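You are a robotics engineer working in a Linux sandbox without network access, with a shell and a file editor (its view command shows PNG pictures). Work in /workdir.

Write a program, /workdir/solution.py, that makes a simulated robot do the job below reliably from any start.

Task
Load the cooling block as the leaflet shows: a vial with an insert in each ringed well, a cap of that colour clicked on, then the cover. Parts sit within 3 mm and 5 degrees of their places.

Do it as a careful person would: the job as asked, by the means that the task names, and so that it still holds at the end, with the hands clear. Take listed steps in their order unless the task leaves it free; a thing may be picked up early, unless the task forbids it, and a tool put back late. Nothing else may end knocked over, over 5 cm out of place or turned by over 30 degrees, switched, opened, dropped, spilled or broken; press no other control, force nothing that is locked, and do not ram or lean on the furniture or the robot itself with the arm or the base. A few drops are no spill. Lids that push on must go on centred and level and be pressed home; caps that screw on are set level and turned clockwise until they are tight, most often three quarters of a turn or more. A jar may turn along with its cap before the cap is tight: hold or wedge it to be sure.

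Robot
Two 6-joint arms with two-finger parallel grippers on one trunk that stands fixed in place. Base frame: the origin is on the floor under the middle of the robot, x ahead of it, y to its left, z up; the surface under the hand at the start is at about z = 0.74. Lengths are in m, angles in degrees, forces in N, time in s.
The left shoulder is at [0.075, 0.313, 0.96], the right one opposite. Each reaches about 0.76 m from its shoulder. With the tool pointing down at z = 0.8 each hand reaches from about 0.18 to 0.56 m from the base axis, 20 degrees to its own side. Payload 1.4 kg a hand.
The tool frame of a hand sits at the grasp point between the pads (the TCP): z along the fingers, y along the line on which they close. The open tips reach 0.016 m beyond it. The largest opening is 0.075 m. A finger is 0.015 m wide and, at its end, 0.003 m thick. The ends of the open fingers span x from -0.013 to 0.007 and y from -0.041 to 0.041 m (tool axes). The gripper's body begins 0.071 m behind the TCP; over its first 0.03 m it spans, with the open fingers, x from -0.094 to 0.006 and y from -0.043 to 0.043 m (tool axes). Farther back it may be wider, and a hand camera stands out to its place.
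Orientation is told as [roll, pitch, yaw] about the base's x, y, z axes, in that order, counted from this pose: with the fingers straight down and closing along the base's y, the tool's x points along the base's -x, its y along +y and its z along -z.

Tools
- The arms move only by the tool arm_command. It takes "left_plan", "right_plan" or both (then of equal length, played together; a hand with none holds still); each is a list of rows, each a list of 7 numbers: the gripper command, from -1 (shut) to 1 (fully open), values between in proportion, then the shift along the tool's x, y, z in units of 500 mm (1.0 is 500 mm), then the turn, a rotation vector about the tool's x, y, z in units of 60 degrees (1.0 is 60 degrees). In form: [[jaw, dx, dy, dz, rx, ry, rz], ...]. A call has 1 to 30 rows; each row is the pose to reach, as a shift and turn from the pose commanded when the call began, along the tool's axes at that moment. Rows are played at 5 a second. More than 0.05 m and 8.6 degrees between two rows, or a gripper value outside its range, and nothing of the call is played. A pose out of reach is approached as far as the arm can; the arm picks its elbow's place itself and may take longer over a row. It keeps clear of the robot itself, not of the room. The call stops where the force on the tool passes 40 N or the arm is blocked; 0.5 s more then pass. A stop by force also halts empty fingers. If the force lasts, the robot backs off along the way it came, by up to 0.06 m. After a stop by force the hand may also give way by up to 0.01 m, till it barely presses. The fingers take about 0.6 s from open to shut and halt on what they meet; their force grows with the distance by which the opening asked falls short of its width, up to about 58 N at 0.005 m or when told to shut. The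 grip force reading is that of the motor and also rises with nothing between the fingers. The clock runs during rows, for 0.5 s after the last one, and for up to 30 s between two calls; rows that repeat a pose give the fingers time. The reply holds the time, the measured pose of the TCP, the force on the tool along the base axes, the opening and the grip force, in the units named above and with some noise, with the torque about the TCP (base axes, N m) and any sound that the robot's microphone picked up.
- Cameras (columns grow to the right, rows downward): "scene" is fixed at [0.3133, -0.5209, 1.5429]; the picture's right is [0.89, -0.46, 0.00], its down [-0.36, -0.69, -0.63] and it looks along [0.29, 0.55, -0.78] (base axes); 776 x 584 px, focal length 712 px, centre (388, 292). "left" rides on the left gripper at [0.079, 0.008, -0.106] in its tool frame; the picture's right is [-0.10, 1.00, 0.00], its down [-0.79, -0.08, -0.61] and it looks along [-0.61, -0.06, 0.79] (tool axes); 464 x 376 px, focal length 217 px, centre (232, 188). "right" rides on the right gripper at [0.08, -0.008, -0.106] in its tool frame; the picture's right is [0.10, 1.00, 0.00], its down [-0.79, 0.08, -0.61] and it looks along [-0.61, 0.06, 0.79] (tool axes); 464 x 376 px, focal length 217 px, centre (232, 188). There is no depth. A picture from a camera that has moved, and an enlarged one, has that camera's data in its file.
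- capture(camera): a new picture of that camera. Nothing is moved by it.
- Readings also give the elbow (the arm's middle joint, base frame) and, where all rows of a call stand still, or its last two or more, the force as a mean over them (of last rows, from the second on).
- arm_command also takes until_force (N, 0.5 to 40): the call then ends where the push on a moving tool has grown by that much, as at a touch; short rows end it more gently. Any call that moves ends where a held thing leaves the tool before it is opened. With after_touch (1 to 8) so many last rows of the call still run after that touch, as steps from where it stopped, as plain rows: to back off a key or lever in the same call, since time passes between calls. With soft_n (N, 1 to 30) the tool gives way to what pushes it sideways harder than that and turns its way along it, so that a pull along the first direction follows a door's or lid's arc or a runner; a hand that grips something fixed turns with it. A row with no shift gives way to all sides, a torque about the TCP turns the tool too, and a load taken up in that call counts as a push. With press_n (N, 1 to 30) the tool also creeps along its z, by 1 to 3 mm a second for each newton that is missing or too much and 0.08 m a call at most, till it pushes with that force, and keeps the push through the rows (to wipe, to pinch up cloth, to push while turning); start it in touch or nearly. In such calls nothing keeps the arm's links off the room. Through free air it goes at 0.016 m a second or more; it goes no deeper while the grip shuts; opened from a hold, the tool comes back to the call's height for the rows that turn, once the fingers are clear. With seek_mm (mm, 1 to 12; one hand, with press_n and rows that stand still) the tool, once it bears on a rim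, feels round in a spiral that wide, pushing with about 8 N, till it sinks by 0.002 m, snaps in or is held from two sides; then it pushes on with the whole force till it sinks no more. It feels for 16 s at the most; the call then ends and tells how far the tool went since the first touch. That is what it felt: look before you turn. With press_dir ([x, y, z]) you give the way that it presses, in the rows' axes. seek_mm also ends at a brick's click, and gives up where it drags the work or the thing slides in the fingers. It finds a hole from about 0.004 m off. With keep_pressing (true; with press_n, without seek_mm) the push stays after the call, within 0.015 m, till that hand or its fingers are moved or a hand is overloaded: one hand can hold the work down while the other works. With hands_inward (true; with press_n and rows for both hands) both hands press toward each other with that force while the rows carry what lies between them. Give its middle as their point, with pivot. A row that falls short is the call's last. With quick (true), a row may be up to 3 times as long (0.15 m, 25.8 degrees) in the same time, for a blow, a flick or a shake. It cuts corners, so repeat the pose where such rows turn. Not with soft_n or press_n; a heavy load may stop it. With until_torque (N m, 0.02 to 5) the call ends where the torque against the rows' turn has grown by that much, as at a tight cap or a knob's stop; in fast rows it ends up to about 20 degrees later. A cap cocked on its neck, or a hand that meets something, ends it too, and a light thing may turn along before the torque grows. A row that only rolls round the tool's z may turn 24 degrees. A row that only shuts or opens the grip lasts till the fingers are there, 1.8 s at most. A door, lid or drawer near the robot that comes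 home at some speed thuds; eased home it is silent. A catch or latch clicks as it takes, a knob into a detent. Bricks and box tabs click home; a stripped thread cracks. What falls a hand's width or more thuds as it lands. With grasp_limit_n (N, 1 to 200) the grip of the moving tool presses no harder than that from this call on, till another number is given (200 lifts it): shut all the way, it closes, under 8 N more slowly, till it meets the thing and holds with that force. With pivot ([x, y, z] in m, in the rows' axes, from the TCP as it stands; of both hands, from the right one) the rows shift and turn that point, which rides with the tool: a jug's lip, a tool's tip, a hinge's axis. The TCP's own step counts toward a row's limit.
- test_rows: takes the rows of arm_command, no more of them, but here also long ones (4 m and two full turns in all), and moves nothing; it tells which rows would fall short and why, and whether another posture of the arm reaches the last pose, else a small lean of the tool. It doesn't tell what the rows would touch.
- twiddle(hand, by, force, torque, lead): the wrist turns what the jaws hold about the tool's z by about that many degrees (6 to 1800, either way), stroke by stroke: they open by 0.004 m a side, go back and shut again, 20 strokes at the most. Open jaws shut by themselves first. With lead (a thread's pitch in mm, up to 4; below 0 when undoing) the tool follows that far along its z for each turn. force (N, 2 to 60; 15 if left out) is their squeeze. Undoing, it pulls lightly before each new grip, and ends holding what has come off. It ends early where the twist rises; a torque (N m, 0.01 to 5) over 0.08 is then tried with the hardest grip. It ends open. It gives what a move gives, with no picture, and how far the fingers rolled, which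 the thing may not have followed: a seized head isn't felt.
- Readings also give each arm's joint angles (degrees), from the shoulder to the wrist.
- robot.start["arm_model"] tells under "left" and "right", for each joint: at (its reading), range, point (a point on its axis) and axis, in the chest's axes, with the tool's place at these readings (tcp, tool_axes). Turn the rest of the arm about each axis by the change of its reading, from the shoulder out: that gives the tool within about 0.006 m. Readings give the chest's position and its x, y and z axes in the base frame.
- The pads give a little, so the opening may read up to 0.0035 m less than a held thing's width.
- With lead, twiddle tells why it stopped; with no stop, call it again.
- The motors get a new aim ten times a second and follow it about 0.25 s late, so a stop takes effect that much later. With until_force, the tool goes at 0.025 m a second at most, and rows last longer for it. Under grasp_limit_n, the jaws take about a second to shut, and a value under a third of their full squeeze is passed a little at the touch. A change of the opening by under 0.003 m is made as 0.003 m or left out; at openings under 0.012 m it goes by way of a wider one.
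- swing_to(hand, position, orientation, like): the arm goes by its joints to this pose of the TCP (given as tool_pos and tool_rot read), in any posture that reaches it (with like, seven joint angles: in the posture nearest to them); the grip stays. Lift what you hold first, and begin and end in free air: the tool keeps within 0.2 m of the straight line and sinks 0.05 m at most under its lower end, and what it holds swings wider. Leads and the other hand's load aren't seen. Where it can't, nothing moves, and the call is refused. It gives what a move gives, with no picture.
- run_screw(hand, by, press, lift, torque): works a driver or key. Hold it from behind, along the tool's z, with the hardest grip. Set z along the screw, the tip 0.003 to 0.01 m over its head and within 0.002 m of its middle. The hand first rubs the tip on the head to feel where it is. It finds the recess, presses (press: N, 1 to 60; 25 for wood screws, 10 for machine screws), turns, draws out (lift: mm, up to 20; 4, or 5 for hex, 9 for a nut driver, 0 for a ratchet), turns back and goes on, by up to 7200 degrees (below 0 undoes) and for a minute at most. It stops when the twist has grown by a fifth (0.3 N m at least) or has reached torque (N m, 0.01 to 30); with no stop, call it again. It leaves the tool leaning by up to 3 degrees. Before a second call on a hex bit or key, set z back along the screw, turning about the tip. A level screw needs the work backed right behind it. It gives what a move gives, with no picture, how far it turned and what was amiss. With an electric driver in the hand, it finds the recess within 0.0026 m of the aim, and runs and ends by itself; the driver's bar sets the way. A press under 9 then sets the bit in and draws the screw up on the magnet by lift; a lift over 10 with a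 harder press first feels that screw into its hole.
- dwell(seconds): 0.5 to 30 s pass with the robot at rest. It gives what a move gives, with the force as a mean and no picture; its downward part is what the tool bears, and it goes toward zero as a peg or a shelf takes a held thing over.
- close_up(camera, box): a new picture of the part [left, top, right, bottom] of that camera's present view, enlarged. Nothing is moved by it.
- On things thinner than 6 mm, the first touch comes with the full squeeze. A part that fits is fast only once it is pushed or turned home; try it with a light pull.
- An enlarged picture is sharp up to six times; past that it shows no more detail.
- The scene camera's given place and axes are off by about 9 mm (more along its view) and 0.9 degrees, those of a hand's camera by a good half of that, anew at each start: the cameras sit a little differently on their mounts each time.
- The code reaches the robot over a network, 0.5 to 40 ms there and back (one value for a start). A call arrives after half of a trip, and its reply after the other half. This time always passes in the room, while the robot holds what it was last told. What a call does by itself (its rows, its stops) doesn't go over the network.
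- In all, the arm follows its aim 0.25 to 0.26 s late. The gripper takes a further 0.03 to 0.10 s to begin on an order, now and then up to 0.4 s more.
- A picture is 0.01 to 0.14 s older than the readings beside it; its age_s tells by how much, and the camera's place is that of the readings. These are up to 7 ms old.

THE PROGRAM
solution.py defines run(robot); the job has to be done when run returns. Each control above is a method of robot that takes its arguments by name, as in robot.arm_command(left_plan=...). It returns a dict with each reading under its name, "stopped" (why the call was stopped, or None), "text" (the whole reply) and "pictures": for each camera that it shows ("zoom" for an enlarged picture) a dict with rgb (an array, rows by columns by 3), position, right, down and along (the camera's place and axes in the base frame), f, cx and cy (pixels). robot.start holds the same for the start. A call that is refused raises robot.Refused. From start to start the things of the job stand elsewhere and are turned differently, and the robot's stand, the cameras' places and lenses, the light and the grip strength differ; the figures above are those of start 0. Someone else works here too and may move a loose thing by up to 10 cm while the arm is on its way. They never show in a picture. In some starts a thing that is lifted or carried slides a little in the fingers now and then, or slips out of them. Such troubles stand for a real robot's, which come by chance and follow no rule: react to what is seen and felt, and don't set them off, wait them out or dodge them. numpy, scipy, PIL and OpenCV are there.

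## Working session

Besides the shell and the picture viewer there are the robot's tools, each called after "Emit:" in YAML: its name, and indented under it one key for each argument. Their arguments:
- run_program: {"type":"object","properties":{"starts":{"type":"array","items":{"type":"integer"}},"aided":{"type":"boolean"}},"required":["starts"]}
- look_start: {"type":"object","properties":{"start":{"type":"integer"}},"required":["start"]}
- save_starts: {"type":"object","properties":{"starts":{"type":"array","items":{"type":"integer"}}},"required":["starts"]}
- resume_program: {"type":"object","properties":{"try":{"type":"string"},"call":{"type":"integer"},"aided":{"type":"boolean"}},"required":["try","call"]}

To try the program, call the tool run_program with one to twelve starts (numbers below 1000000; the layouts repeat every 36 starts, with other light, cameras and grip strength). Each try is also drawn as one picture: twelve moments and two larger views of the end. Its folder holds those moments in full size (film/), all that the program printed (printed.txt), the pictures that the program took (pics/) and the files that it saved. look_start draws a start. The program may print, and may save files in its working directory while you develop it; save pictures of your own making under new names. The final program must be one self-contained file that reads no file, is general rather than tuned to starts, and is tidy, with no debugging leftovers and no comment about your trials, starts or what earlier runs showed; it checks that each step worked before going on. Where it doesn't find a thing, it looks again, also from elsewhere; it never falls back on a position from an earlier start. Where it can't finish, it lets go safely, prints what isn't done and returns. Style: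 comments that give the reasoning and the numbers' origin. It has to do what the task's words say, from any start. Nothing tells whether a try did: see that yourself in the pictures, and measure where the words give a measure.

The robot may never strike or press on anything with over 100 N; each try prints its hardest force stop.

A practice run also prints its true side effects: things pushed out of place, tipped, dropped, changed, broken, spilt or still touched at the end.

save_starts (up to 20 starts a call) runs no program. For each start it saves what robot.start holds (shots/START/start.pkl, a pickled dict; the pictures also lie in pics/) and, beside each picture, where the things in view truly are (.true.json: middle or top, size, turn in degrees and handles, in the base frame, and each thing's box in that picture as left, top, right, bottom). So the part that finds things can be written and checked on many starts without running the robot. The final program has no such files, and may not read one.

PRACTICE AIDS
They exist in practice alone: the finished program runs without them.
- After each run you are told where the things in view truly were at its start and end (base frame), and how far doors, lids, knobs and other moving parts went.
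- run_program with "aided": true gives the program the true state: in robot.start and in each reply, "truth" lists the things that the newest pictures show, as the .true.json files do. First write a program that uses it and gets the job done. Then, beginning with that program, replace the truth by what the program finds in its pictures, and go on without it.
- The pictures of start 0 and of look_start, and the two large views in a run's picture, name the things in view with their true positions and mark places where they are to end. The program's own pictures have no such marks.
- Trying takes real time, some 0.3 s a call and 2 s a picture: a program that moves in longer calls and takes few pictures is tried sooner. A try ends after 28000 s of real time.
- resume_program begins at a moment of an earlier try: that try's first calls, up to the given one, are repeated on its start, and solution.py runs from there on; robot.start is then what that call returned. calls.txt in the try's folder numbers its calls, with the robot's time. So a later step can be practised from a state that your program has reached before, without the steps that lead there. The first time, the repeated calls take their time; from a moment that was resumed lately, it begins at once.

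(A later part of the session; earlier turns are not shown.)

View /workdir/v/m.png

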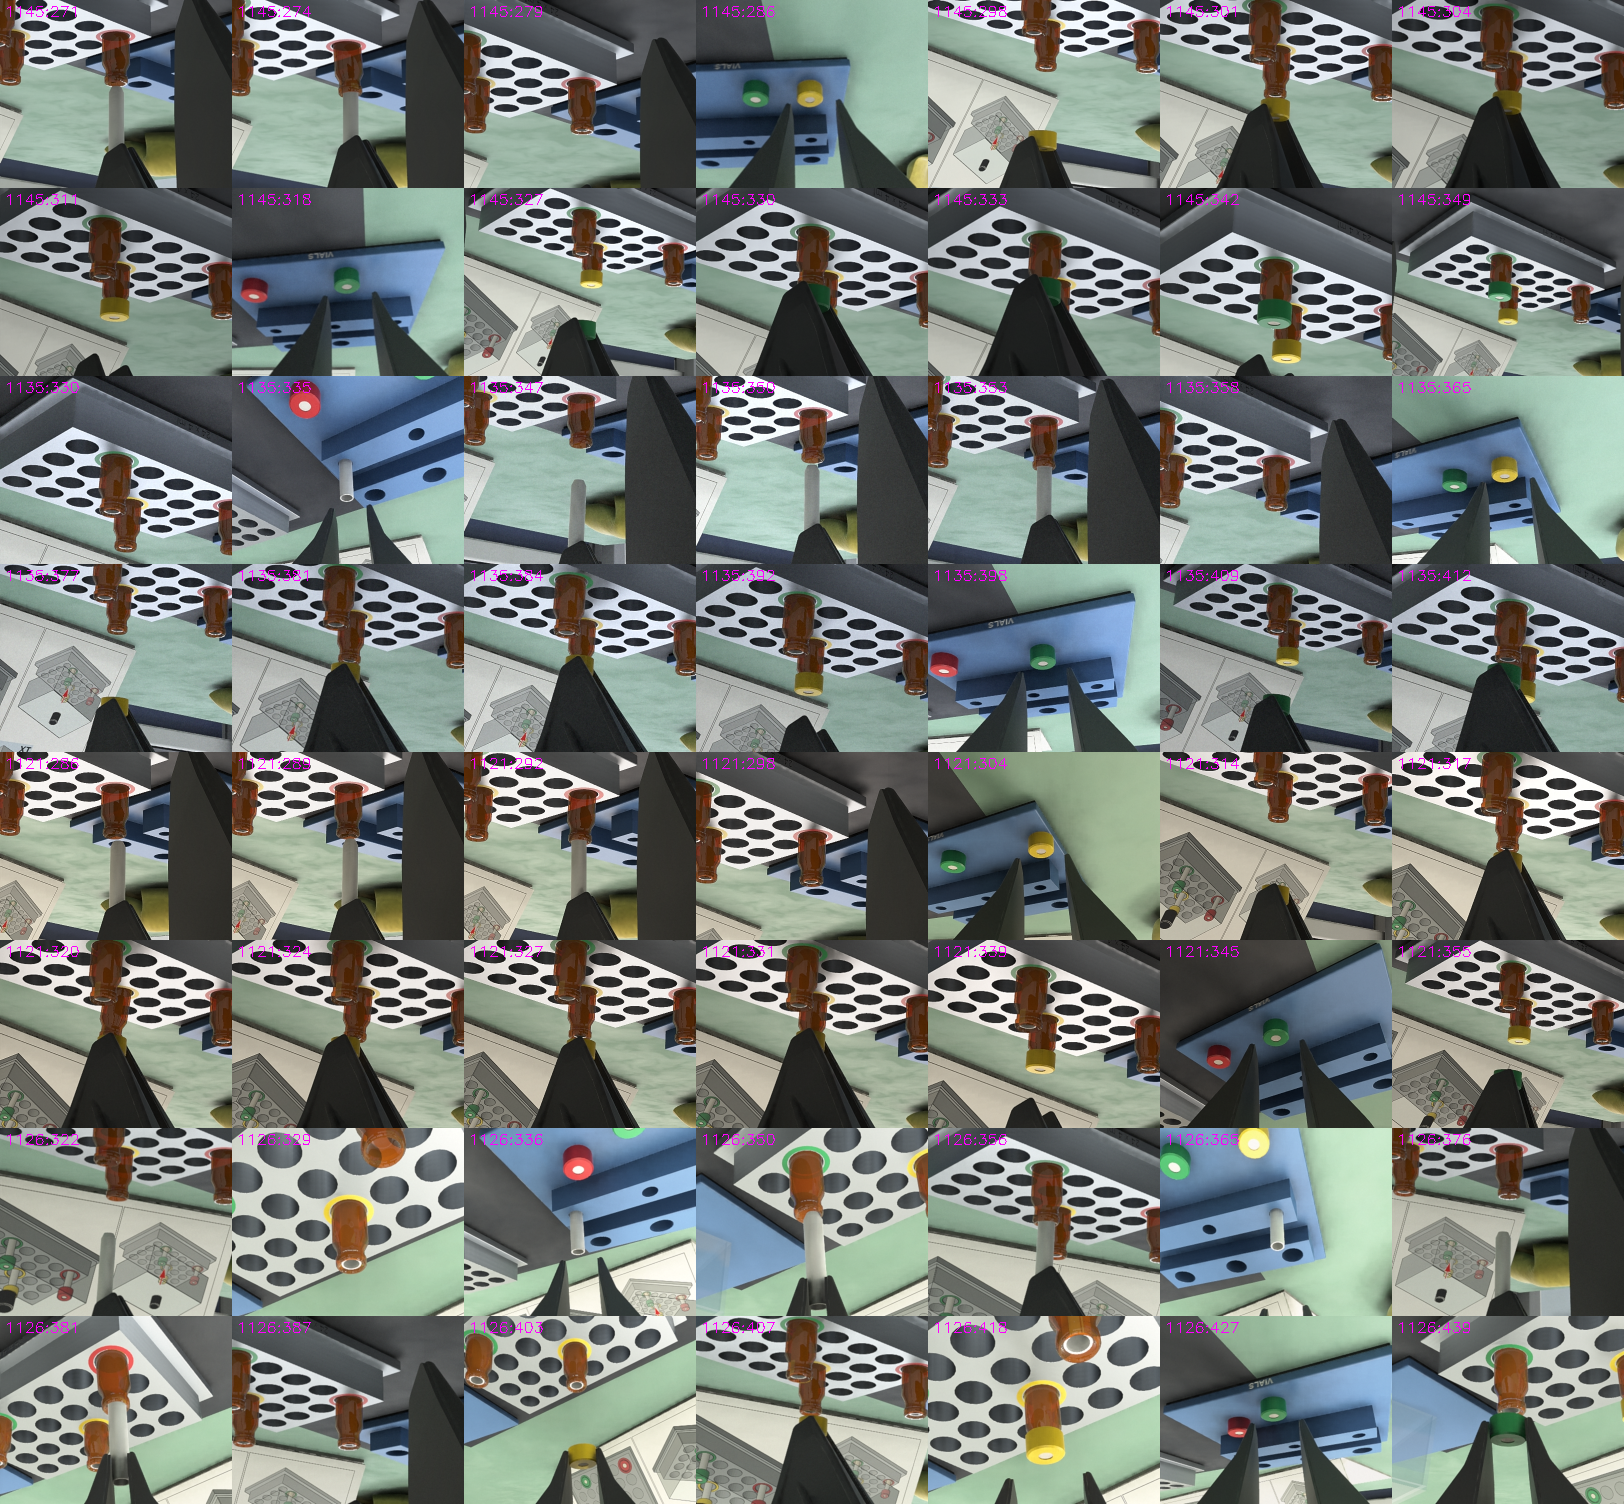

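Emit:
run_program:
  starts: [1118,1122,1123,1124,1125,1128,1129,1130,1131,1132,1133,1134]
  aided: false

```text
start 1118: the program ran to its end; ended at 494 s after 383 calls; force stops 0; side effects: none; picture: runs/043_start1118/film.png
truly, at the start (base frame, m): amber vial middle [0.526, 0.185, 0.77], turned -90.0 degrees; vial insert middle [0.482, 0.185, 0.768], turned -90.0 degrees; amber vial middle [0.526, 0.14, 0.77], turned -90.0 degrees; vial insert middle [0.482, 0.14, 0.768], turned -90.0 degrees; amber vial middle [0.549, 0.09, 0.77], turned -107.0 degrees; vial insert middle [0.482, 0.095, 0.768], turned -90.0 degrees; clear block cover middle [0.5, -0.263, 0.783], turned -175.0 degrees; red snap cap middle [0.442, 0.095, 0.752], turned -90.0 degrees; yellow snap cap middle [0.442, 0.185, 0.752], turned -90.0 degrees; green snap cap middle [0.442, 0.14, 0.752], turned -90.0 degrees; vial cooling block middle [0.49, -0.06, 0.753], turned -90.0 degrees; cover board middle [0.48, -0.252, 0.744], turned -89.0 degrees; vial board middle [0.49, 0.14, 0.752], turned -90.0 degrees; vial set leaflet middle [0.71, -0.087, 0.873], turned -91.0 degrees; yellow duster middle [0.608, 0.346, 0.757], its own corners [[0.501, 0.416, 0.741], [0.505, 0.313, 0.741], [0.697, 0.337, 0.741], [0.648, 0.455, 0.741]], 33% lying open
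truly, at the end (base frame, m): amber vial middle [0.46, -0.01, 0.77], turned -108.0 degrees; vial insert middle [0.5, -0.05, 0.771], turned -132.0 degrees; amber vial middle [0.46, -0.09, 0.77], turned -110.0 degrees; vial insert middle [0.459, -0.009, 0.771], turned -92.0 degrees; amber vial middle [0.5, -0.05, 0.77], turned -119.0 degrees; vial insert middle [0.46, -0.09, 0.771], turned -102.0 degrees; clear block cover middle [0.49, -0.06, 0.783], turned -90.0 degrees; red snap cap middle [0.46, -0.01, 0.79], turned -95.0 degrees; yellow snap cap middle [0.5, -0.05, 0.79], turned -108.0 degrees; green snap cap middle [0.46, -0.09, 0.79], turned -110.0 degrees; cover board middle [0.48, -0.252, 0.744], turned -89.0 degrees; vial board middle [0.491, 0.14, 0.752], turned -90.0 degrees; yellow duster middle [0.608, 0.346, 0.757], its own corners [[0.501, 0.416, 0.741], [0.505, 0.313, 0.741], [0.697, 0.337, 0.741], [0.648, 0.455, 0.741]], 33% lying open; vial cooling block middle [0.49, -0.06, 0.753], turned -90.0 degrees; vial set leaflet middle [0.71, -0.087, 0.873], turned -91.0 degrees
The block is loaded and covered.

start 1122: the program ran to its end; ended at 487 s after 383 calls; force stops 0; side effects: none; picture: runs/043_start1122/film.png
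truly, at the start (base frame, m): amber vial middle [0.594, 0.292, 0.77], turned -48.0 degrees; vial insert middle [0.529, 0.278, 0.768], turned -95.0 degrees; amber vial middle [0.569, 0.23, 0.77], turned -95.0 degrees; vial insert middle [0.526, 0.234, 0.768], turned -95.0 degrees; amber vial middle [0.566, 0.185, 0.77], turned -95.0 degrees; vial insert middle [0.522, 0.189, 0.768], turned -95.0 degrees; clear block cover middle [0.523, -0.183, 0.783], turned -111.0 degrees; red snap cap middle [0.482, 0.192, 0.752], turned -95.0 degrees; yellow snap cap middle [0.496, 0.298, 0.752], turned 145.0 degrees; green snap cap middle [0.486, 0.237, 0.752], turned -95.0 degrees; vial board middle [0.534, 0.233, 0.752], turned -95.0 degrees; vial cooling block middle [0.54, 0.04, 0.753], turned -90.0 degrees; cover board middle [0.505, -0.165, 0.744], turned -66.0 degrees; yellow duster middle [0.658, 0.446, 0.757], its own corners [[0.551, 0.516, 0.741], [0.555, 0.413, 0.741], [0.747, 0.437, 0.741], [0.698, 0.555, 0.741]], 33% lying open
truly, at the end (base frame, m): amber vial middle [0.51, 0.09, 0.77], turned -68.0 degrees; vial insert middle [0.51, 0.01, 0.771], turned -116.0 degrees; amber vial middle [0.55, 0.049, 0.77], turned -108.0 degrees; vial insert middle [0.51, 0.09, 0.771], turned -111.0 degrees; amber vial middle [0.51, 0.01, 0.77], turned -108.0 degrees; vial insert middle [0.551, 0.049, 0.771], turned -109.0 degrees; clear block cover middle [0.541, 0.04, 0.783], turned -90.0 degrees; red snap cap middle [0.51, 0.09, 0.79], turned -100.0 degrees; yellow snap cap middle [0.55, 0.049, 0.79], turned 128.0 degrees; green snap cap middle [0.51, 0.01, 0.79], turned -113.0 degrees; vial board middle [0.534, 0.232, 0.752], turned -95.0 degrees; cover board middle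 [0.505, -0.165, 0.744], turned -66.0 degrees; yellow duster middle [0.658, 0.446, 0.757], its own corners [[0.551, 0.516, 0.741], [0.555, 0.413, 0.741], [0.747, 0.437, 0.741], [0.698, 0.555, 0.741]], 33% lying open; vial cooling block middle [0.54, 0.04, 0.753], turned -90.0 degrees
The block is loaded and covered.

start 1123: the program ran to its end; ended at 493 s after 374 calls; force stops 0; side effects: none; picture: runs/043_start1123/film.png
truly, at the start (base frame, m): amber vial middle [0.576, 0.188, 0.77], turned -96.0 degrees; vial insert middle [0.532, 0.193, 0.768], turned -96.0 degrees; amber vial middle [0.571, 0.144, 0.77], turned -96.0 degrees; vial insert middle [0.528, 0.148, 0.768], turned -96.0 degrees; amber vial middle [0.567, 0.099, 0.77], turned -96.0 degrees; vial insert middle [0.523, 0.103, 0.768], turned -96.0 degrees; clear block cover middle [0.487, -0.236, 0.783], turned 173.0 degrees; red snap cap middle [0.483, 0.107, 0.752], turned -96.0 degrees; yellow snap cap middle [0.492, 0.197, 0.752], turned -96.0 degrees; green snap cap middle [0.488, 0.152, 0.752], turned -96.0 degrees; vial board middle [0.536, 0.147, 0.752], turned -96.0 degrees; vial cooling block middle [0.54, -0.06, 0.753], turned -90.0 degrees; yellow duster middle [0.658, 0.346, 0.757], its own corners [[0.551, 0.416, 0.741], [0.555, 0.313, 0.741], [0.747, 0.337, 0.741], [0.698, 0.455, 0.741]], 33% lying open; cover board middle [0.533, -0.247, 0.744], turned -104.0 degrees
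truly, at the end (base frame, m): amber vial middle [0.51, -0.01, 0.77], turned -116.0 degrees; vial insert middle [0.51, -0.01, 0.771], turned -109.0 degrees; amber vial middle [0.51, -0.091, 0.77], turned -114.0 degrees; vial insert middle [0.51, -0.09, 0.771], turned -107.0 degrees; amber vial middle [0.55, -0.05, 0.77], turned -104.0 degrees; clear block cover middle [0.539, -0.061, 0.783], turned -90.0 degrees; red snap cap middle [0.51, -0.01, 0.79], turned -103.0 degrees; yellow snap cap middle [0.55, -0.05, 0.79], turned -110.0 degrees; green snap cap middle [0.51, -0.091, 0.79], turned -112.0 degrees; cover board middle [0.533, -0.247, 0.744], turned -104.0 degrees; vial board middle [0.535, 0.147, 0.752], turned -96.0 degrees; yellow duster middle [0.658, 0.346, 0.757], its own corners [[0.551, 0.416, 0.741], [0.555, 0.313, 0.741], [0.747, 0.337, 0.741], [0.698, 0.455, 0.741]], 33% lying open; vial cooling block middle [0.54, -0.06, 0.753], turned -90.0 degrees
The block is loaded and covered.

start 1124: the program ran to its end; ended at 503 s after 387 calls; force stops 0; side effects: none; picture: runs/043_start1124/film.png
truly, at the start (base frame, m): amber vial middle [0.523, 0.247, 0.77], turned -81.0 degrees; vial insert middle [0.48, 0.241, 0.768], turned -81.0 degrees; amber vial middle [0.53, 0.203, 0.77], turned -81.0 degrees; vial insert middle [0.487, 0.196, 0.768], turned -81.0 degrees; amber vial middle [0.537, 0.159, 0.77], turned -81.0 degrees; vial insert middle [0.494, 0.152, 0.768], turned -81.0 degrees; clear block cover middle [0.5, -0.166, 0.782], turned -95.0 degrees; red snap cap middle [0.454, 0.145, 0.752], turned -81.0 degrees; yellow snap cap middle [0.44, 0.234, 0.752], turned -81.0 degrees; green snap cap middle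 [0.447, 0.19, 0.752], turned -81.0 degrees; vial cooling block middle [0.49, -0.01, 0.753], turned -90.0 degrees; vial board middle [0.495, 0.197, 0.752], turned -81.0 degrees; cover board middle [0.474, -0.212, 0.744], turned -97.0 degrees; yellow duster middle [0.608, 0.396, 0.757], its own corners [[0.501, 0.466, 0.741], [0.505, 0.363, 0.741], [0.697, 0.387, 0.741], [0.648, 0.505, 0.741]], 33% lying open
truly, at the end (base frame, m): amber vial middle [0.461, 0.039, 0.77], turned -99.0 degrees; vial insert middle [0.46, -0.04, 0.771], turned -110.0 degrees; amber vial middle [0.46, -0.04, 0.77], turned -103.0 degrees; vial insert middle [0.46, 0.04, 0.771], turned -95.0 degrees; amber vial middle [0.5, 0.0, 0.77], turned -92.0 degrees; vial insert middle [0.5, 0.0, 0.771], turned -104.0 degrees; clear block cover middle [0.491, -0.01, 0.783], turned -90.0 degrees; red snap cap middle [0.461, 0.039, 0.79], turned -87.0 degrees; yellow snap cap middle [0.5, 0.0, 0.79], turned -101.0 degrees; green snap cap middle [0.46, -0.04, 0.79], turned -100.0 degrees; cover board middle [0.474, -0.212, 0.744], turned -97.0 degrees; vial board middle [0.495, 0.198, 0.752], turned -81.0 degrees; yellow duster middle [0.608, 0.396, 0.757], its own corners [[0.501, 0.466, 0.741], [0.505, 0.363, 0.741], [0.697, 0.387, 0.741], [0.648, 0.505, 0.741]], 33% lying open; vial cooling block middle [0.49, -0.01, 0.753], turned -90.0 degrees
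The block is loaded and covered.

start 1125: the program ran to its end; ended at 509 s after 387 calls; force stops 0; side effects: none; picture: runs/043_start1125/film.png
truly, at the start (base frame, m): amber vial middle [0.578, 0.228, 0.77], turned -94.0 degrees; vial insert middle [0.534, 0.232, 0.768], turned -94.0 degrees; amber vial middle [0.575, 0.184, 0.77], turned -94.0 degrees; vial insert middle [0.531, 0.187, 0.768], turned -94.0 degrees; amber vial middle [0.571, 0.139, 0.77], turned -94.0 degrees; vial insert middle [0.527, 0.142, 0.768], turned -94.0 degrees; clear block cover middle [0.524, -0.207, 0.783], turned 84.0 degrees; red snap cap middle [0.487, 0.145, 0.752], turned -94.0 degrees; yellow snap cap middle [0.507, 0.225, 0.752], turned 83.0 degrees; green snap cap middle [0.491, 0.19, 0.752], turned -94.0 degrees; vial board middle [0.539, 0.186, 0.752], turned -94.0 degrees; vial cooling block middle [0.54, -0.01, 0.753], turned -90.0 degrees; cover board middle [0.562, -0.194, 0.744], turned -88.0 degrees; yellow duster middle [0.658, 0.396, 0.757], its own corners [[0.551, 0.466, 0.741], [0.554, 0.364, 0.741], [0.747, 0.387, 0.741], [0.698, 0.505, 0.741]], 33% lying open
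truly, at the end (base frame, m): amber vial middle [0.51, 0.04, 0.77], turned -110.0 degrees; vial insert middle [0.511, 0.04, 0.771], turned -95.0 degrees; amber vial middle [0.51, -0.04, 0.77], turned -112.0 degrees; vial insert middle [0.549, 0.001, 0.771], turned -103.0 degrees; amber vial middle [0.55, 0.0, 0.77], turned -103.0 degrees; vial insert middle [0.51, -0.04, 0.771], turned -108.0 degrees; clear block cover middle [0.539, -0.011, 0.783], turned 90.0 degrees; red snap cap middle [0.51, 0.04, 0.79], turned -99.0 degrees; yellow snap cap middle [0.55, 0.0, 0.79], turned 67.0 degrees; green snap cap middle [0.51, -0.04, 0.79], turned -109.0 degrees; vial board middle [0.539, 0.186, 0.752], turned -94.0 degrees; cover board middle [0.562, -0.194, 0.744], turned -88.0 degrees; yellow duster middle [0.658, 0.396, 0.757], its own corners [[0.551, 0.466, 0.741], [0.554, 0.364, 0.741], [0.747, 0.387, 0.741], [0.698, 0.505, 0.741]], 33% lying open; vial cooling block middle [0.54, -0.01, 0.753], turned -90.0 degrees
The block is loaded and covered.

start 1128: the program ran to its end; ended at 525 s after 404 calls; force stops 0; side effects: none; picture: runs/043_start1128/film.png
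truly, at the start (base frame, m): amber vial middle [0.517, 0.178, 0.77], turned -79.0 degrees; vial insert middle [0.474, 0.169, 0.768], turned -79.0 degrees; amber vial middle [0.526, 0.134, 0.77], turned -79.0 degrees; vial insert middle [0.483, 0.125, 0.768], turned -79.0 degrees; amber vial middle [0.535, 0.089, 0.77], turned -79.0 degrees; vial insert middle [0.492, 0.081, 0.768], turned -79.0 degrees; clear block cover middle [0.462, -0.309, 0.782], turned -142.0 degrees; red snap cap middle [0.452, 0.073, 0.752], turned -79.0 degrees; yellow snap cap middle [0.435, 0.162, 0.752], turned -79.0 degrees; green snap cap middle [0.444, 0.117, 0.752], turned -79.0 degrees; vial cooling block middle [0.49, -0.06, 0.753], turned -90.0 degrees; vial board middle [0.491, 0.127, 0.752], turned -79.0 degrees; cover board middle [0.519, -0.264, 0.744], turned -96.0 degrees; yellow duster middle [0.608, 0.346, 0.757], its own corners [[0.501, 0.416, 0.741], [0.505, 0.313, 0.741], [0.697, 0.337, 0.741], [0.648, 0.455, 0.741]], 33% lying open
truly, at the end (base frame, m): amber vial middle [0.46, -0.01, 0.77], turned -99.0 degrees; vial insert middle [0.46, -0.09, 0.771], turned -100.0 degrees; amber vial middle [0.46, -0.09, 0.77], turned -98.0 degrees; vial insert middle [0.46, -0.01, 0.771], turned -114.0 degrees; amber vial middle [0.5, -0.05, 0.77], turned -86.0 degrees; vial insert middle [0.5, -0.05, 0.771], turned -85.0 degrees; clear block cover middle [0.489, -0.061, 0.783], turned -90.0 degrees; red snap cap middle [0.46, -0.01, 0.79], turned -75.0 degrees; yellow snap cap middle [0.5, -0.05, 0.79], turned -93.0 degrees; green snap cap middle [0.46, -0.09, 0.79], turned -86.0 degrees; cover board middle [0.519, -0.264, 0.744], turned -96.0 degrees; vial board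 middle [0.491, 0.127, 0.752], turned -79.0 degrees; yellow duster middle [0.608, 0.346, 0.757], its own corners [[0.501, 0.416, 0.741], [0.505, 0.313, 0.741], [0.697, 0.337, 0.741], [0.648, 0.455, 0.741]], 33% lying open; vial cooling block middle [0.49, -0.06, 0.753], turned -90.0 degrees
the cover: the right arm was stopped: stopped in row 11 (right hand): the held thing left the tool; the commanded pose is now the measured one
The block is loaded and covered.

start 1129: the program ran to its end; ended at 544 s after 422 calls; force stops 0; side effects: none; picture: runs/043_start1129/film.png
truly, at the start (base frame, m): amber vial middle [0.546, 0.157, 0.77], turned 169.0 degrees; vial insert middle [0.482, 0.138, 0.768], turned -87.0 degrees; amber vial middle [0.528, 0.095, 0.77], turned -87.0 degrees; vial insert middle [0.484, 0.093, 0.768], turned -87.0 degrees; amber vial middle [0.455, 0.024, 0.77], turned -33.0 degrees; vial insert middle [0.487, 0.048, 0.768], turned -87.0 degrees; clear block cover middle [0.456, -0.289, 0.783], turned -116.0 degrees; red snap cap middle [0.457, 0.059, 0.752], turned 119.0 degrees; yellow snap cap middle [0.442, 0.136, 0.752], turned -87.0 degrees; green snap cap middle [0.549, 0.125, 0.752], turned -95.0 degrees; vial cooling block middle [0.49, -0.11, 0.753], turned -90.0 degrees; vial board middle [0.492, 0.093, 0.752], turned -87.0 degrees; cover board middle [0.462, -0.322, 0.744], turned -86.0 degrees; yellow duster middle [0.608, 0.296, 0.757], its own corners [[0.501, 0.366, 0.741], [0.505, 0.263, 0.741], [0.697, 0.287, 0.741], [0.648, 0.405, 0.741]], 33% lying open; vial set leaflet middle [0.718, -0.14, 0.873], turned -96.0 degrees
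truly, at the end (base frame, m): amber vial middle [0.46, -0.141, 0.77], turned 140.0 degrees; vial insert middle [0.46, -0.06, 0.771], turned -86.0 degrees; amber vial middle [0.5, -0.1, 0.77], turned -98.0 degrees; vial insert middle [0.46, -0.14, 0.771], turned -106.0 degrees; amber vial middle [0.46, -0.06, 0.77], turned -36.0 degrees; clear block cover middle [0.489, -0.11, 0.783], turned -90.0 degrees; red snap cap middle [0.46, -0.06, 0.79], turned 82.0 degrees; yellow snap cap middle [0.5, -0.1, 0.79], turned -104.0 degrees; green snap cap middle [0.46, -0.141, 0.79], turned -140.0 degrees; cover board middle [0.462, -0.322, 0.744], turned -86.0 degrees; yellow duster middle [0.608, 0.296, 0.757], its own corners [[0.501, 0.366, 0.741], [0.505, 0.263, 0.741], [0.697, 0.287, 0.741], [0.648, 0.405, 0.741]], 33% lying open; vial cooling block middle [0.49, -0.11, 0.753], turned -90.0 degrees; vial board middle [0.492, 0.093, 0.752], turned -87.0 degrees; vial set leaflet middle [0.718, -0.14, 0.873], turned -96.0 degrees
The block is loaded and covered.

start 1130: the program ran to its end; ended at 484 s after 375 calls; force stops 0; side effects: none; picture: runs/043_start1130/film.png
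truly, at the start (base frame, m): amber vial middle [0.541, 0.195, 0.77], turned -96.0 degrees; vial insert middle [0.497, 0.199, 0.768], turned -96.0 degrees; amber vial middle [0.536, 0.15, 0.77], turned -96.0 degrees; vial insert middle [0.492, 0.154, 0.768], turned -96.0 degrees; amber vial middle [0.532, 0.105, 0.77], turned -96.0 degrees; vial insert middle [0.488, 0.11, 0.768], turned -96.0 degrees; clear block cover middle [0.456, -0.318, 0.783], turned 34.0 degrees; red snap cap middle [0.456, 0.095, 0.752], turned -49.0 degrees; yellow snap cap middle [0.457, 0.203, 0.752], turned -96.0 degrees; green snap cap middle [0.465, 0.159, 0.752], turned 50.0 degrees; vial cooling block middle [0.49, -0.06, 0.753], turned -90.0 degrees; cover board middle [0.49, -0.267, 0.744], turned -95.0 degrees; vial board middle [0.5, 0.154, 0.752], turned -96.0 degrees; vial set leaflet middle [0.752, -0.121, 0.873], turned -88.0 degrees; yellow duster middle [0.608, 0.346, 0.757], its own corners [[0.501, 0.416, 0.741], [0.505, 0.313, 0.741], [0.697, 0.337, 0.741], [0.648, 0.455, 0.741]], 33% lying open
truly, at the end (base frame, m): amber vial middle [0.46, -0.01, 0.77], turned -117.0 degrees; vial insert middle [0.46, -0.01, 0.771], turned -120.0 degrees; amber vial middle [0.5, -0.051, 0.77], turned -110.0 degrees; vial insert middle [0.46, -0.09, 0.771], turned -117.0 degrees; amber vial middle [0.46, -0.09, 0.77], turned -113.0 degrees; vial insert middle [0.5, -0.05, 0.771], turned -94.0 degrees; clear block cover middle [0.491, -0.06, 0.783], turned 90.0 degrees; red snap cap middle [0.46, -0.01, 0.79], turned -66.0 degrees; yellow snap cap middle [0.5, -0.051, 0.79], turned -108.0 degrees; green snap cap middle [0.46, -0.09, 0.79], turned 19.0 degrees; cover board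 middle [0.49, -0.267, 0.744], turned -95.0 degrees; vial board middle [0.501, 0.153, 0.752], turned -96.0 degrees; yellow duster middle [0.608, 0.346, 0.757], its own corners [[0.501, 0.416, 0.741], [0.505, 0.313, 0.741], [0.697, 0.337, 0.741], [0.648, 0.455, 0.741]], 33% lying open; vial cooling block middle [0.49, -0.06, 0.753], turned -90.0 degrees
The block is loaded and covered.

start 1131: the program ran to its end; ended at 509 s after 394 calls; force stops 0; side effects: none; picture: runs/043_start1131/film.png
truly, at the start (base frame, m): amber vial middle [0.542, 0.183, 0.77], turned -92.0 degrees; vial insert middle [0.499, 0.185, 0.768], turned -92.0 degrees; amber vial middle [0.541, 0.138, 0.77], turned -92.0 degrees; vial insert middle [0.497, 0.14, 0.768], turned -92.0 degrees; amber vial middle [0.539, 0.093, 0.77], turned -92.0 degrees; vial insert middle [0.495, 0.095, 0.768], turned -92.0 degrees; clear block cover middle [0.49, -0.362, 0.781], turned 97.0 degrees; red snap cap middle [0.455, 0.096, 0.752], turned -92.0 degrees; yellow snap cap middle [0.459, 0.186, 0.752], turned -92.0 degrees; green snap cap middle [0.457, 0.141, 0.752], turned -92.0 degrees; vial cooling block middle [0.49, -0.06, 0.753], turned -90.0 degrees; cover board middle [0.484, -0.28, 0.744], turned -114.0 degrees; yellow duster middle [0.608, 0.346, 0.757], its own corners [[0.501, 0.416, 0.741], [0.505, 0.313, 0.741], [0.697, 0.337, 0.741], [0.648, 0.455, 0.741]], 33% lying open; vial board middle [0.505, 0.139, 0.752], turned -92.0 degrees
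truly, at the end (base frame, m): amber vial middle [0.46, -0.011, 0.77], turned -109.0 degrees; amber vial middle [0.46, -0.09, 0.77], turned -108.0 degrees; amber vial middle [0.5, -0.05, 0.77], turned -102.0 degrees; vial insert middle [0.5, -0.05, 0.771], turned -102.0 degrees; clear block cover middle [0.49, -0.06, 0.783], turned 90.0 degrees; red snap cap middle [0.46, -0.011, 0.79], turned -98.0 degrees; yellow snap cap middle [0.5, -0.05, 0.79], turned -109.0 degrees; green snap cap middle [0.46, -0.09, 0.79], turned -107.0 degrees; cover board middle [0.484, -0.28, 0.744], turned -114.0 degrees; vial board middle [0.505, 0.139, 0.752], turned -92.0 degrees; yellow duster middle [0.608, 0.346, 0.757], its own corners [[0.501, 0.416, 0.741], [0.505, 0.313, 0.741], [0.697, 0.337, 0.741], [0.648, 0.455, 0.741]], 33% lying open; vial cooling block middle [0.49, -0.06, 0.753], turned -90.0 degrees
The block is loaded and covered.

start 1132: the program ran to its end; ended at 584 s after 439 calls; force stops 0; side effects: none; picture: runs/043_start1132/film.png
truly, at the start (base frame, m): amber vial middle [0.574, 0.161, 0.77], turned -97.0 degrees; vial insert middle [0.53, 0.166, 0.768], turned -97.0 degrees; amber vial middle [0.569, 0.116, 0.77], turned -97.0 degrees; vial insert middle [0.525, 0.121, 0.768], turned -97.0 degrees; amber vial middle [0.564, 0.071, 0.77], turned -97.0 degrees; vial insert middle [0.52, 0.077, 0.768], turned -97.0 degrees; clear block cover middle [0.522, -0.257, 0.783], turned -33.0 degrees; red snap cap middle [0.48, 0.081, 0.752], turned -97.0 degrees; yellow snap cap middle [0.505, 0.169, 0.752], turned 174.0 degrees; green snap cap middle [0.485, 0.126, 0.752], turned -97.0 degrees; vial board middle [0.533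, 0.12, 0.752], turned -97.0 degrees; cover board middle [0.489, -0.266, 0.744], turned -71.0 degrees; vial cooling block middle [0.54, -0.06, 0.753], turned -90.0 degrees; yellow duster middle [0.658, 0.346, 0.757], its own corners [[0.551, 0.416, 0.741], [0.554, 0.314, 0.741], [0.747, 0.337, 0.741], [0.698, 0.455, 0.741]], 33% lying open
truly, at the end (base frame, m): amber vial middle [0.51, -0.01, 0.77], turned -111.0 degrees; vial insert middle [0.51, -0.09, 0.771], turned -104.0 degrees; amber vial middle [0.55, -0.05, 0.77], turned -125.0 degrees; vial insert middle [0.55, -0.05, 0.771], turned -125.0 degrees; amber vial middle [0.51, -0.089, 0.77], turned -106.0 degrees; clear block cover middle [0.541, -0.06, 0.783], turned -90.0 degrees; red snap cap middle [0.51, -0.01, 0.79], turned -102.0 degrees; yellow snap cap middle [0.55, -0.05, 0.79], turned 170.0 degrees; green snap cap middle [0.51, -0.089, 0.79], turned -110.0 degrees; cover board middle [0.489, -0.266, 0.744], turned -71.0 degrees; vial board middle [0.533, 0.12, 0.752], turned -97.0 degrees; yellow duster middle [0.658, 0.346, 0.757], its own corners [[0.551, 0.416, 0.741], [0.554, 0.314, 0.741], [0.747, 0.337, 0.741], [0.698, 0.455, 0.741]], 33% lying open; vial cooling block middle [0.54, -0.06, 0.753], turned -90.0 degrees
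the yellow cap: it doesn't show in the hand as it should
the yellow cap: as it is held it can't be put in
The block is loaded and covered.

start 1133: the program ran to its end; ended at 483 s after 363 calls; force stops 0; side effects: none; picture: runs/043_start1133/film.png
truly, at the start (base frame, m): amber vial middle [0.545, 0.277, 0.77], turned -96.0 degrees; vial insert middle [0.502, 0.282, 0.768], turned -96.0 degrees; amber vial middle [0.541, 0.232, 0.77], turned -96.0 degrees; vial insert middle [0.497, 0.237, 0.768], turned -96.0 degrees; amber vial middle [0.561, 0.2, 0.77], turned 76.0 degrees; vial insert middle [0.492, 0.192, 0.768], turned -96.0 degrees; clear block cover middle [0.49, -0.208, 0.783], turned -76.0 degrees; red snap cap middle [0.452, 0.197, 0.752], turned -96.0 degrees; yellow snap cap middle [0.462, 0.286, 0.752], turned -96.0 degrees; green snap cap middle [0.457, 0.241, 0.752], turned -96.0 degrees; vial board middle [0.505, 0.236, 0.752], turned -96.0 degrees; vial cooling block middle [0.49, 0.04, 0.753], turned -90.0 degrees; cover board middle [0.465, -0.154, 0.744], turned -113.0 degrees; yellow duster middle [0.608, 0.446, 0.757], its own corners [[0.501, 0.516, 0.741], [0.504, 0.414, 0.741], [0.697, 0.437, 0.741], [0.648, 0.555, 0.741]], 33% lying open
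truly, at the end (base frame, m): amber vial middle [0.46, 0.01, 0.77], turned -126.0 degrees; vial insert middle [0.46, 0.089, 0.771], turned -118.0 degrees; amber vial middle [0.5, 0.05, 0.77], turned -111.0 degrees; vial insert middle [0.46, 0.01, 0.771], turned -120.0 degrees; amber vial middle [0.46, 0.09, 0.77], turned 63.0 degrees; vial insert middle [0.5, 0.05, 0.771], turned -105.0 degrees; clear block cover middle [0.49, 0.04, 0.783], turned -91.0 degrees; red snap cap middle [0.46, 0.09, 0.79], turned -102.0 degrees; yellow snap cap middle [0.5, 0.05, 0.79], turned -124.0 degrees; green snap cap middle [0.46, 0.01, 0.79], turned -119.0 degrees; vial board middle [0.506, 0.235, 0.752], turned -96.0 degrees; cover board middle [0.465, -0.154, 0.744], turned -113.0 degrees; yellow duster middle [0.608, 0.446, 0.757], its own corners [[0.501, 0.516, 0.741], [0.504, 0.414, 0.741], [0.697, 0.437, 0.741], [0.648, 0.555, 0.741]], 33% lying open; vial cooling block middle [0.49, 0.04, 0.753], turned -90.0 degrees; vial set leaflet middle [0.731, -0.077, 0.873], turned -87.0 degrees
The block is loaded and covered.

start 1134: the program ran to its end; ended at 549 s after 437 calls; force stops 0; side effects: none; picture: runs/043_start1134/film.png
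truly, at the start (base frame, m): amber vial middle [0.573, 0.182, 0.77], turned -90.0 degrees; vial insert middle [0.529, 0.182, 0.768], turned -90.0 degrees; amber vial middle [0.573, 0.137, 0.77], turned -90.0 degrees; vial insert middle [0.529, 0.137, 0.768], turned -90.0 degrees; amber vial middle [0.573, 0.092, 0.77], turned -90.0 degrees; vial insert middle [0.529, 0.092, 0.768], turned -90.0 degrees; clear block cover middle [0.515, -0.246, 0.783], turned -171.0 degrees; red snap cap middle [0.484, 0.07, 0.752], turned 65.0 degrees; yellow snap cap middle [0.489, 0.182, 0.752], turned -90.0 degrees; green snap cap middle [0.491, 0.145, 0.752], turned 86.0 degrees; vial cooling block middle [0.54, -0.06, 0.753], turned -90.0 degrees; cover board middle [0.553, -0.233, 0.744], turned -90.0 degrees; vial board middle [0.537, 0.137, 0.752], turned -90.0 degrees
truly, at the end (base frame, m): amber vial middle [0.511, -0.01, 0.77], turned -108.0 degrees; vial insert middle [0.511, -0.09, 0.771], turned -100.0 degrees; amber vial middle [0.551, -0.051, 0.77], turned -102.0 degrees; vial insert middle [0.511, -0.01, 0.771], turned -117.0 degrees; amber vial middle [0.511, -0.09, 0.77], turned -108.0 degrees; vial insert middle [0.551, -0.051, 0.771], turned -103.0 degrees; clear block cover middle [0.541, -0.061, 0.783], turned -90.0 degrees; red snap cap middle [0.511, -0.01, 0.79], turned 64.0 degrees; yellow snap cap middle [0.551, -0.051, 0.79], turned -106.0 degrees; green snap cap middle [0.511, -0.09, 0.79], turned 69.0 degrees; cover board middle [0.553, -0.233, 0.744], turned -90.0 degrees; vial board middle [0.537, 0.137, 0.752], turned -91.0 degrees; yellow duster middle [0.658, 0.346, 0.757], its own corners [[0.551, 0.416, 0.741], [0.555, 0.313, 0.741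], [0.747, 0.337, 0.741], [0.698, 0.455, 0.741]], 33% lying open; vial cooling block middle [0.54, -0.06, 0.753], turned -90.0 degrees
the yellow cap: the left arm was stopped: stopped in row 4 (left hand): the arm was blocked; the commanded pose is now the measured one
The block is loaded and covered.
```

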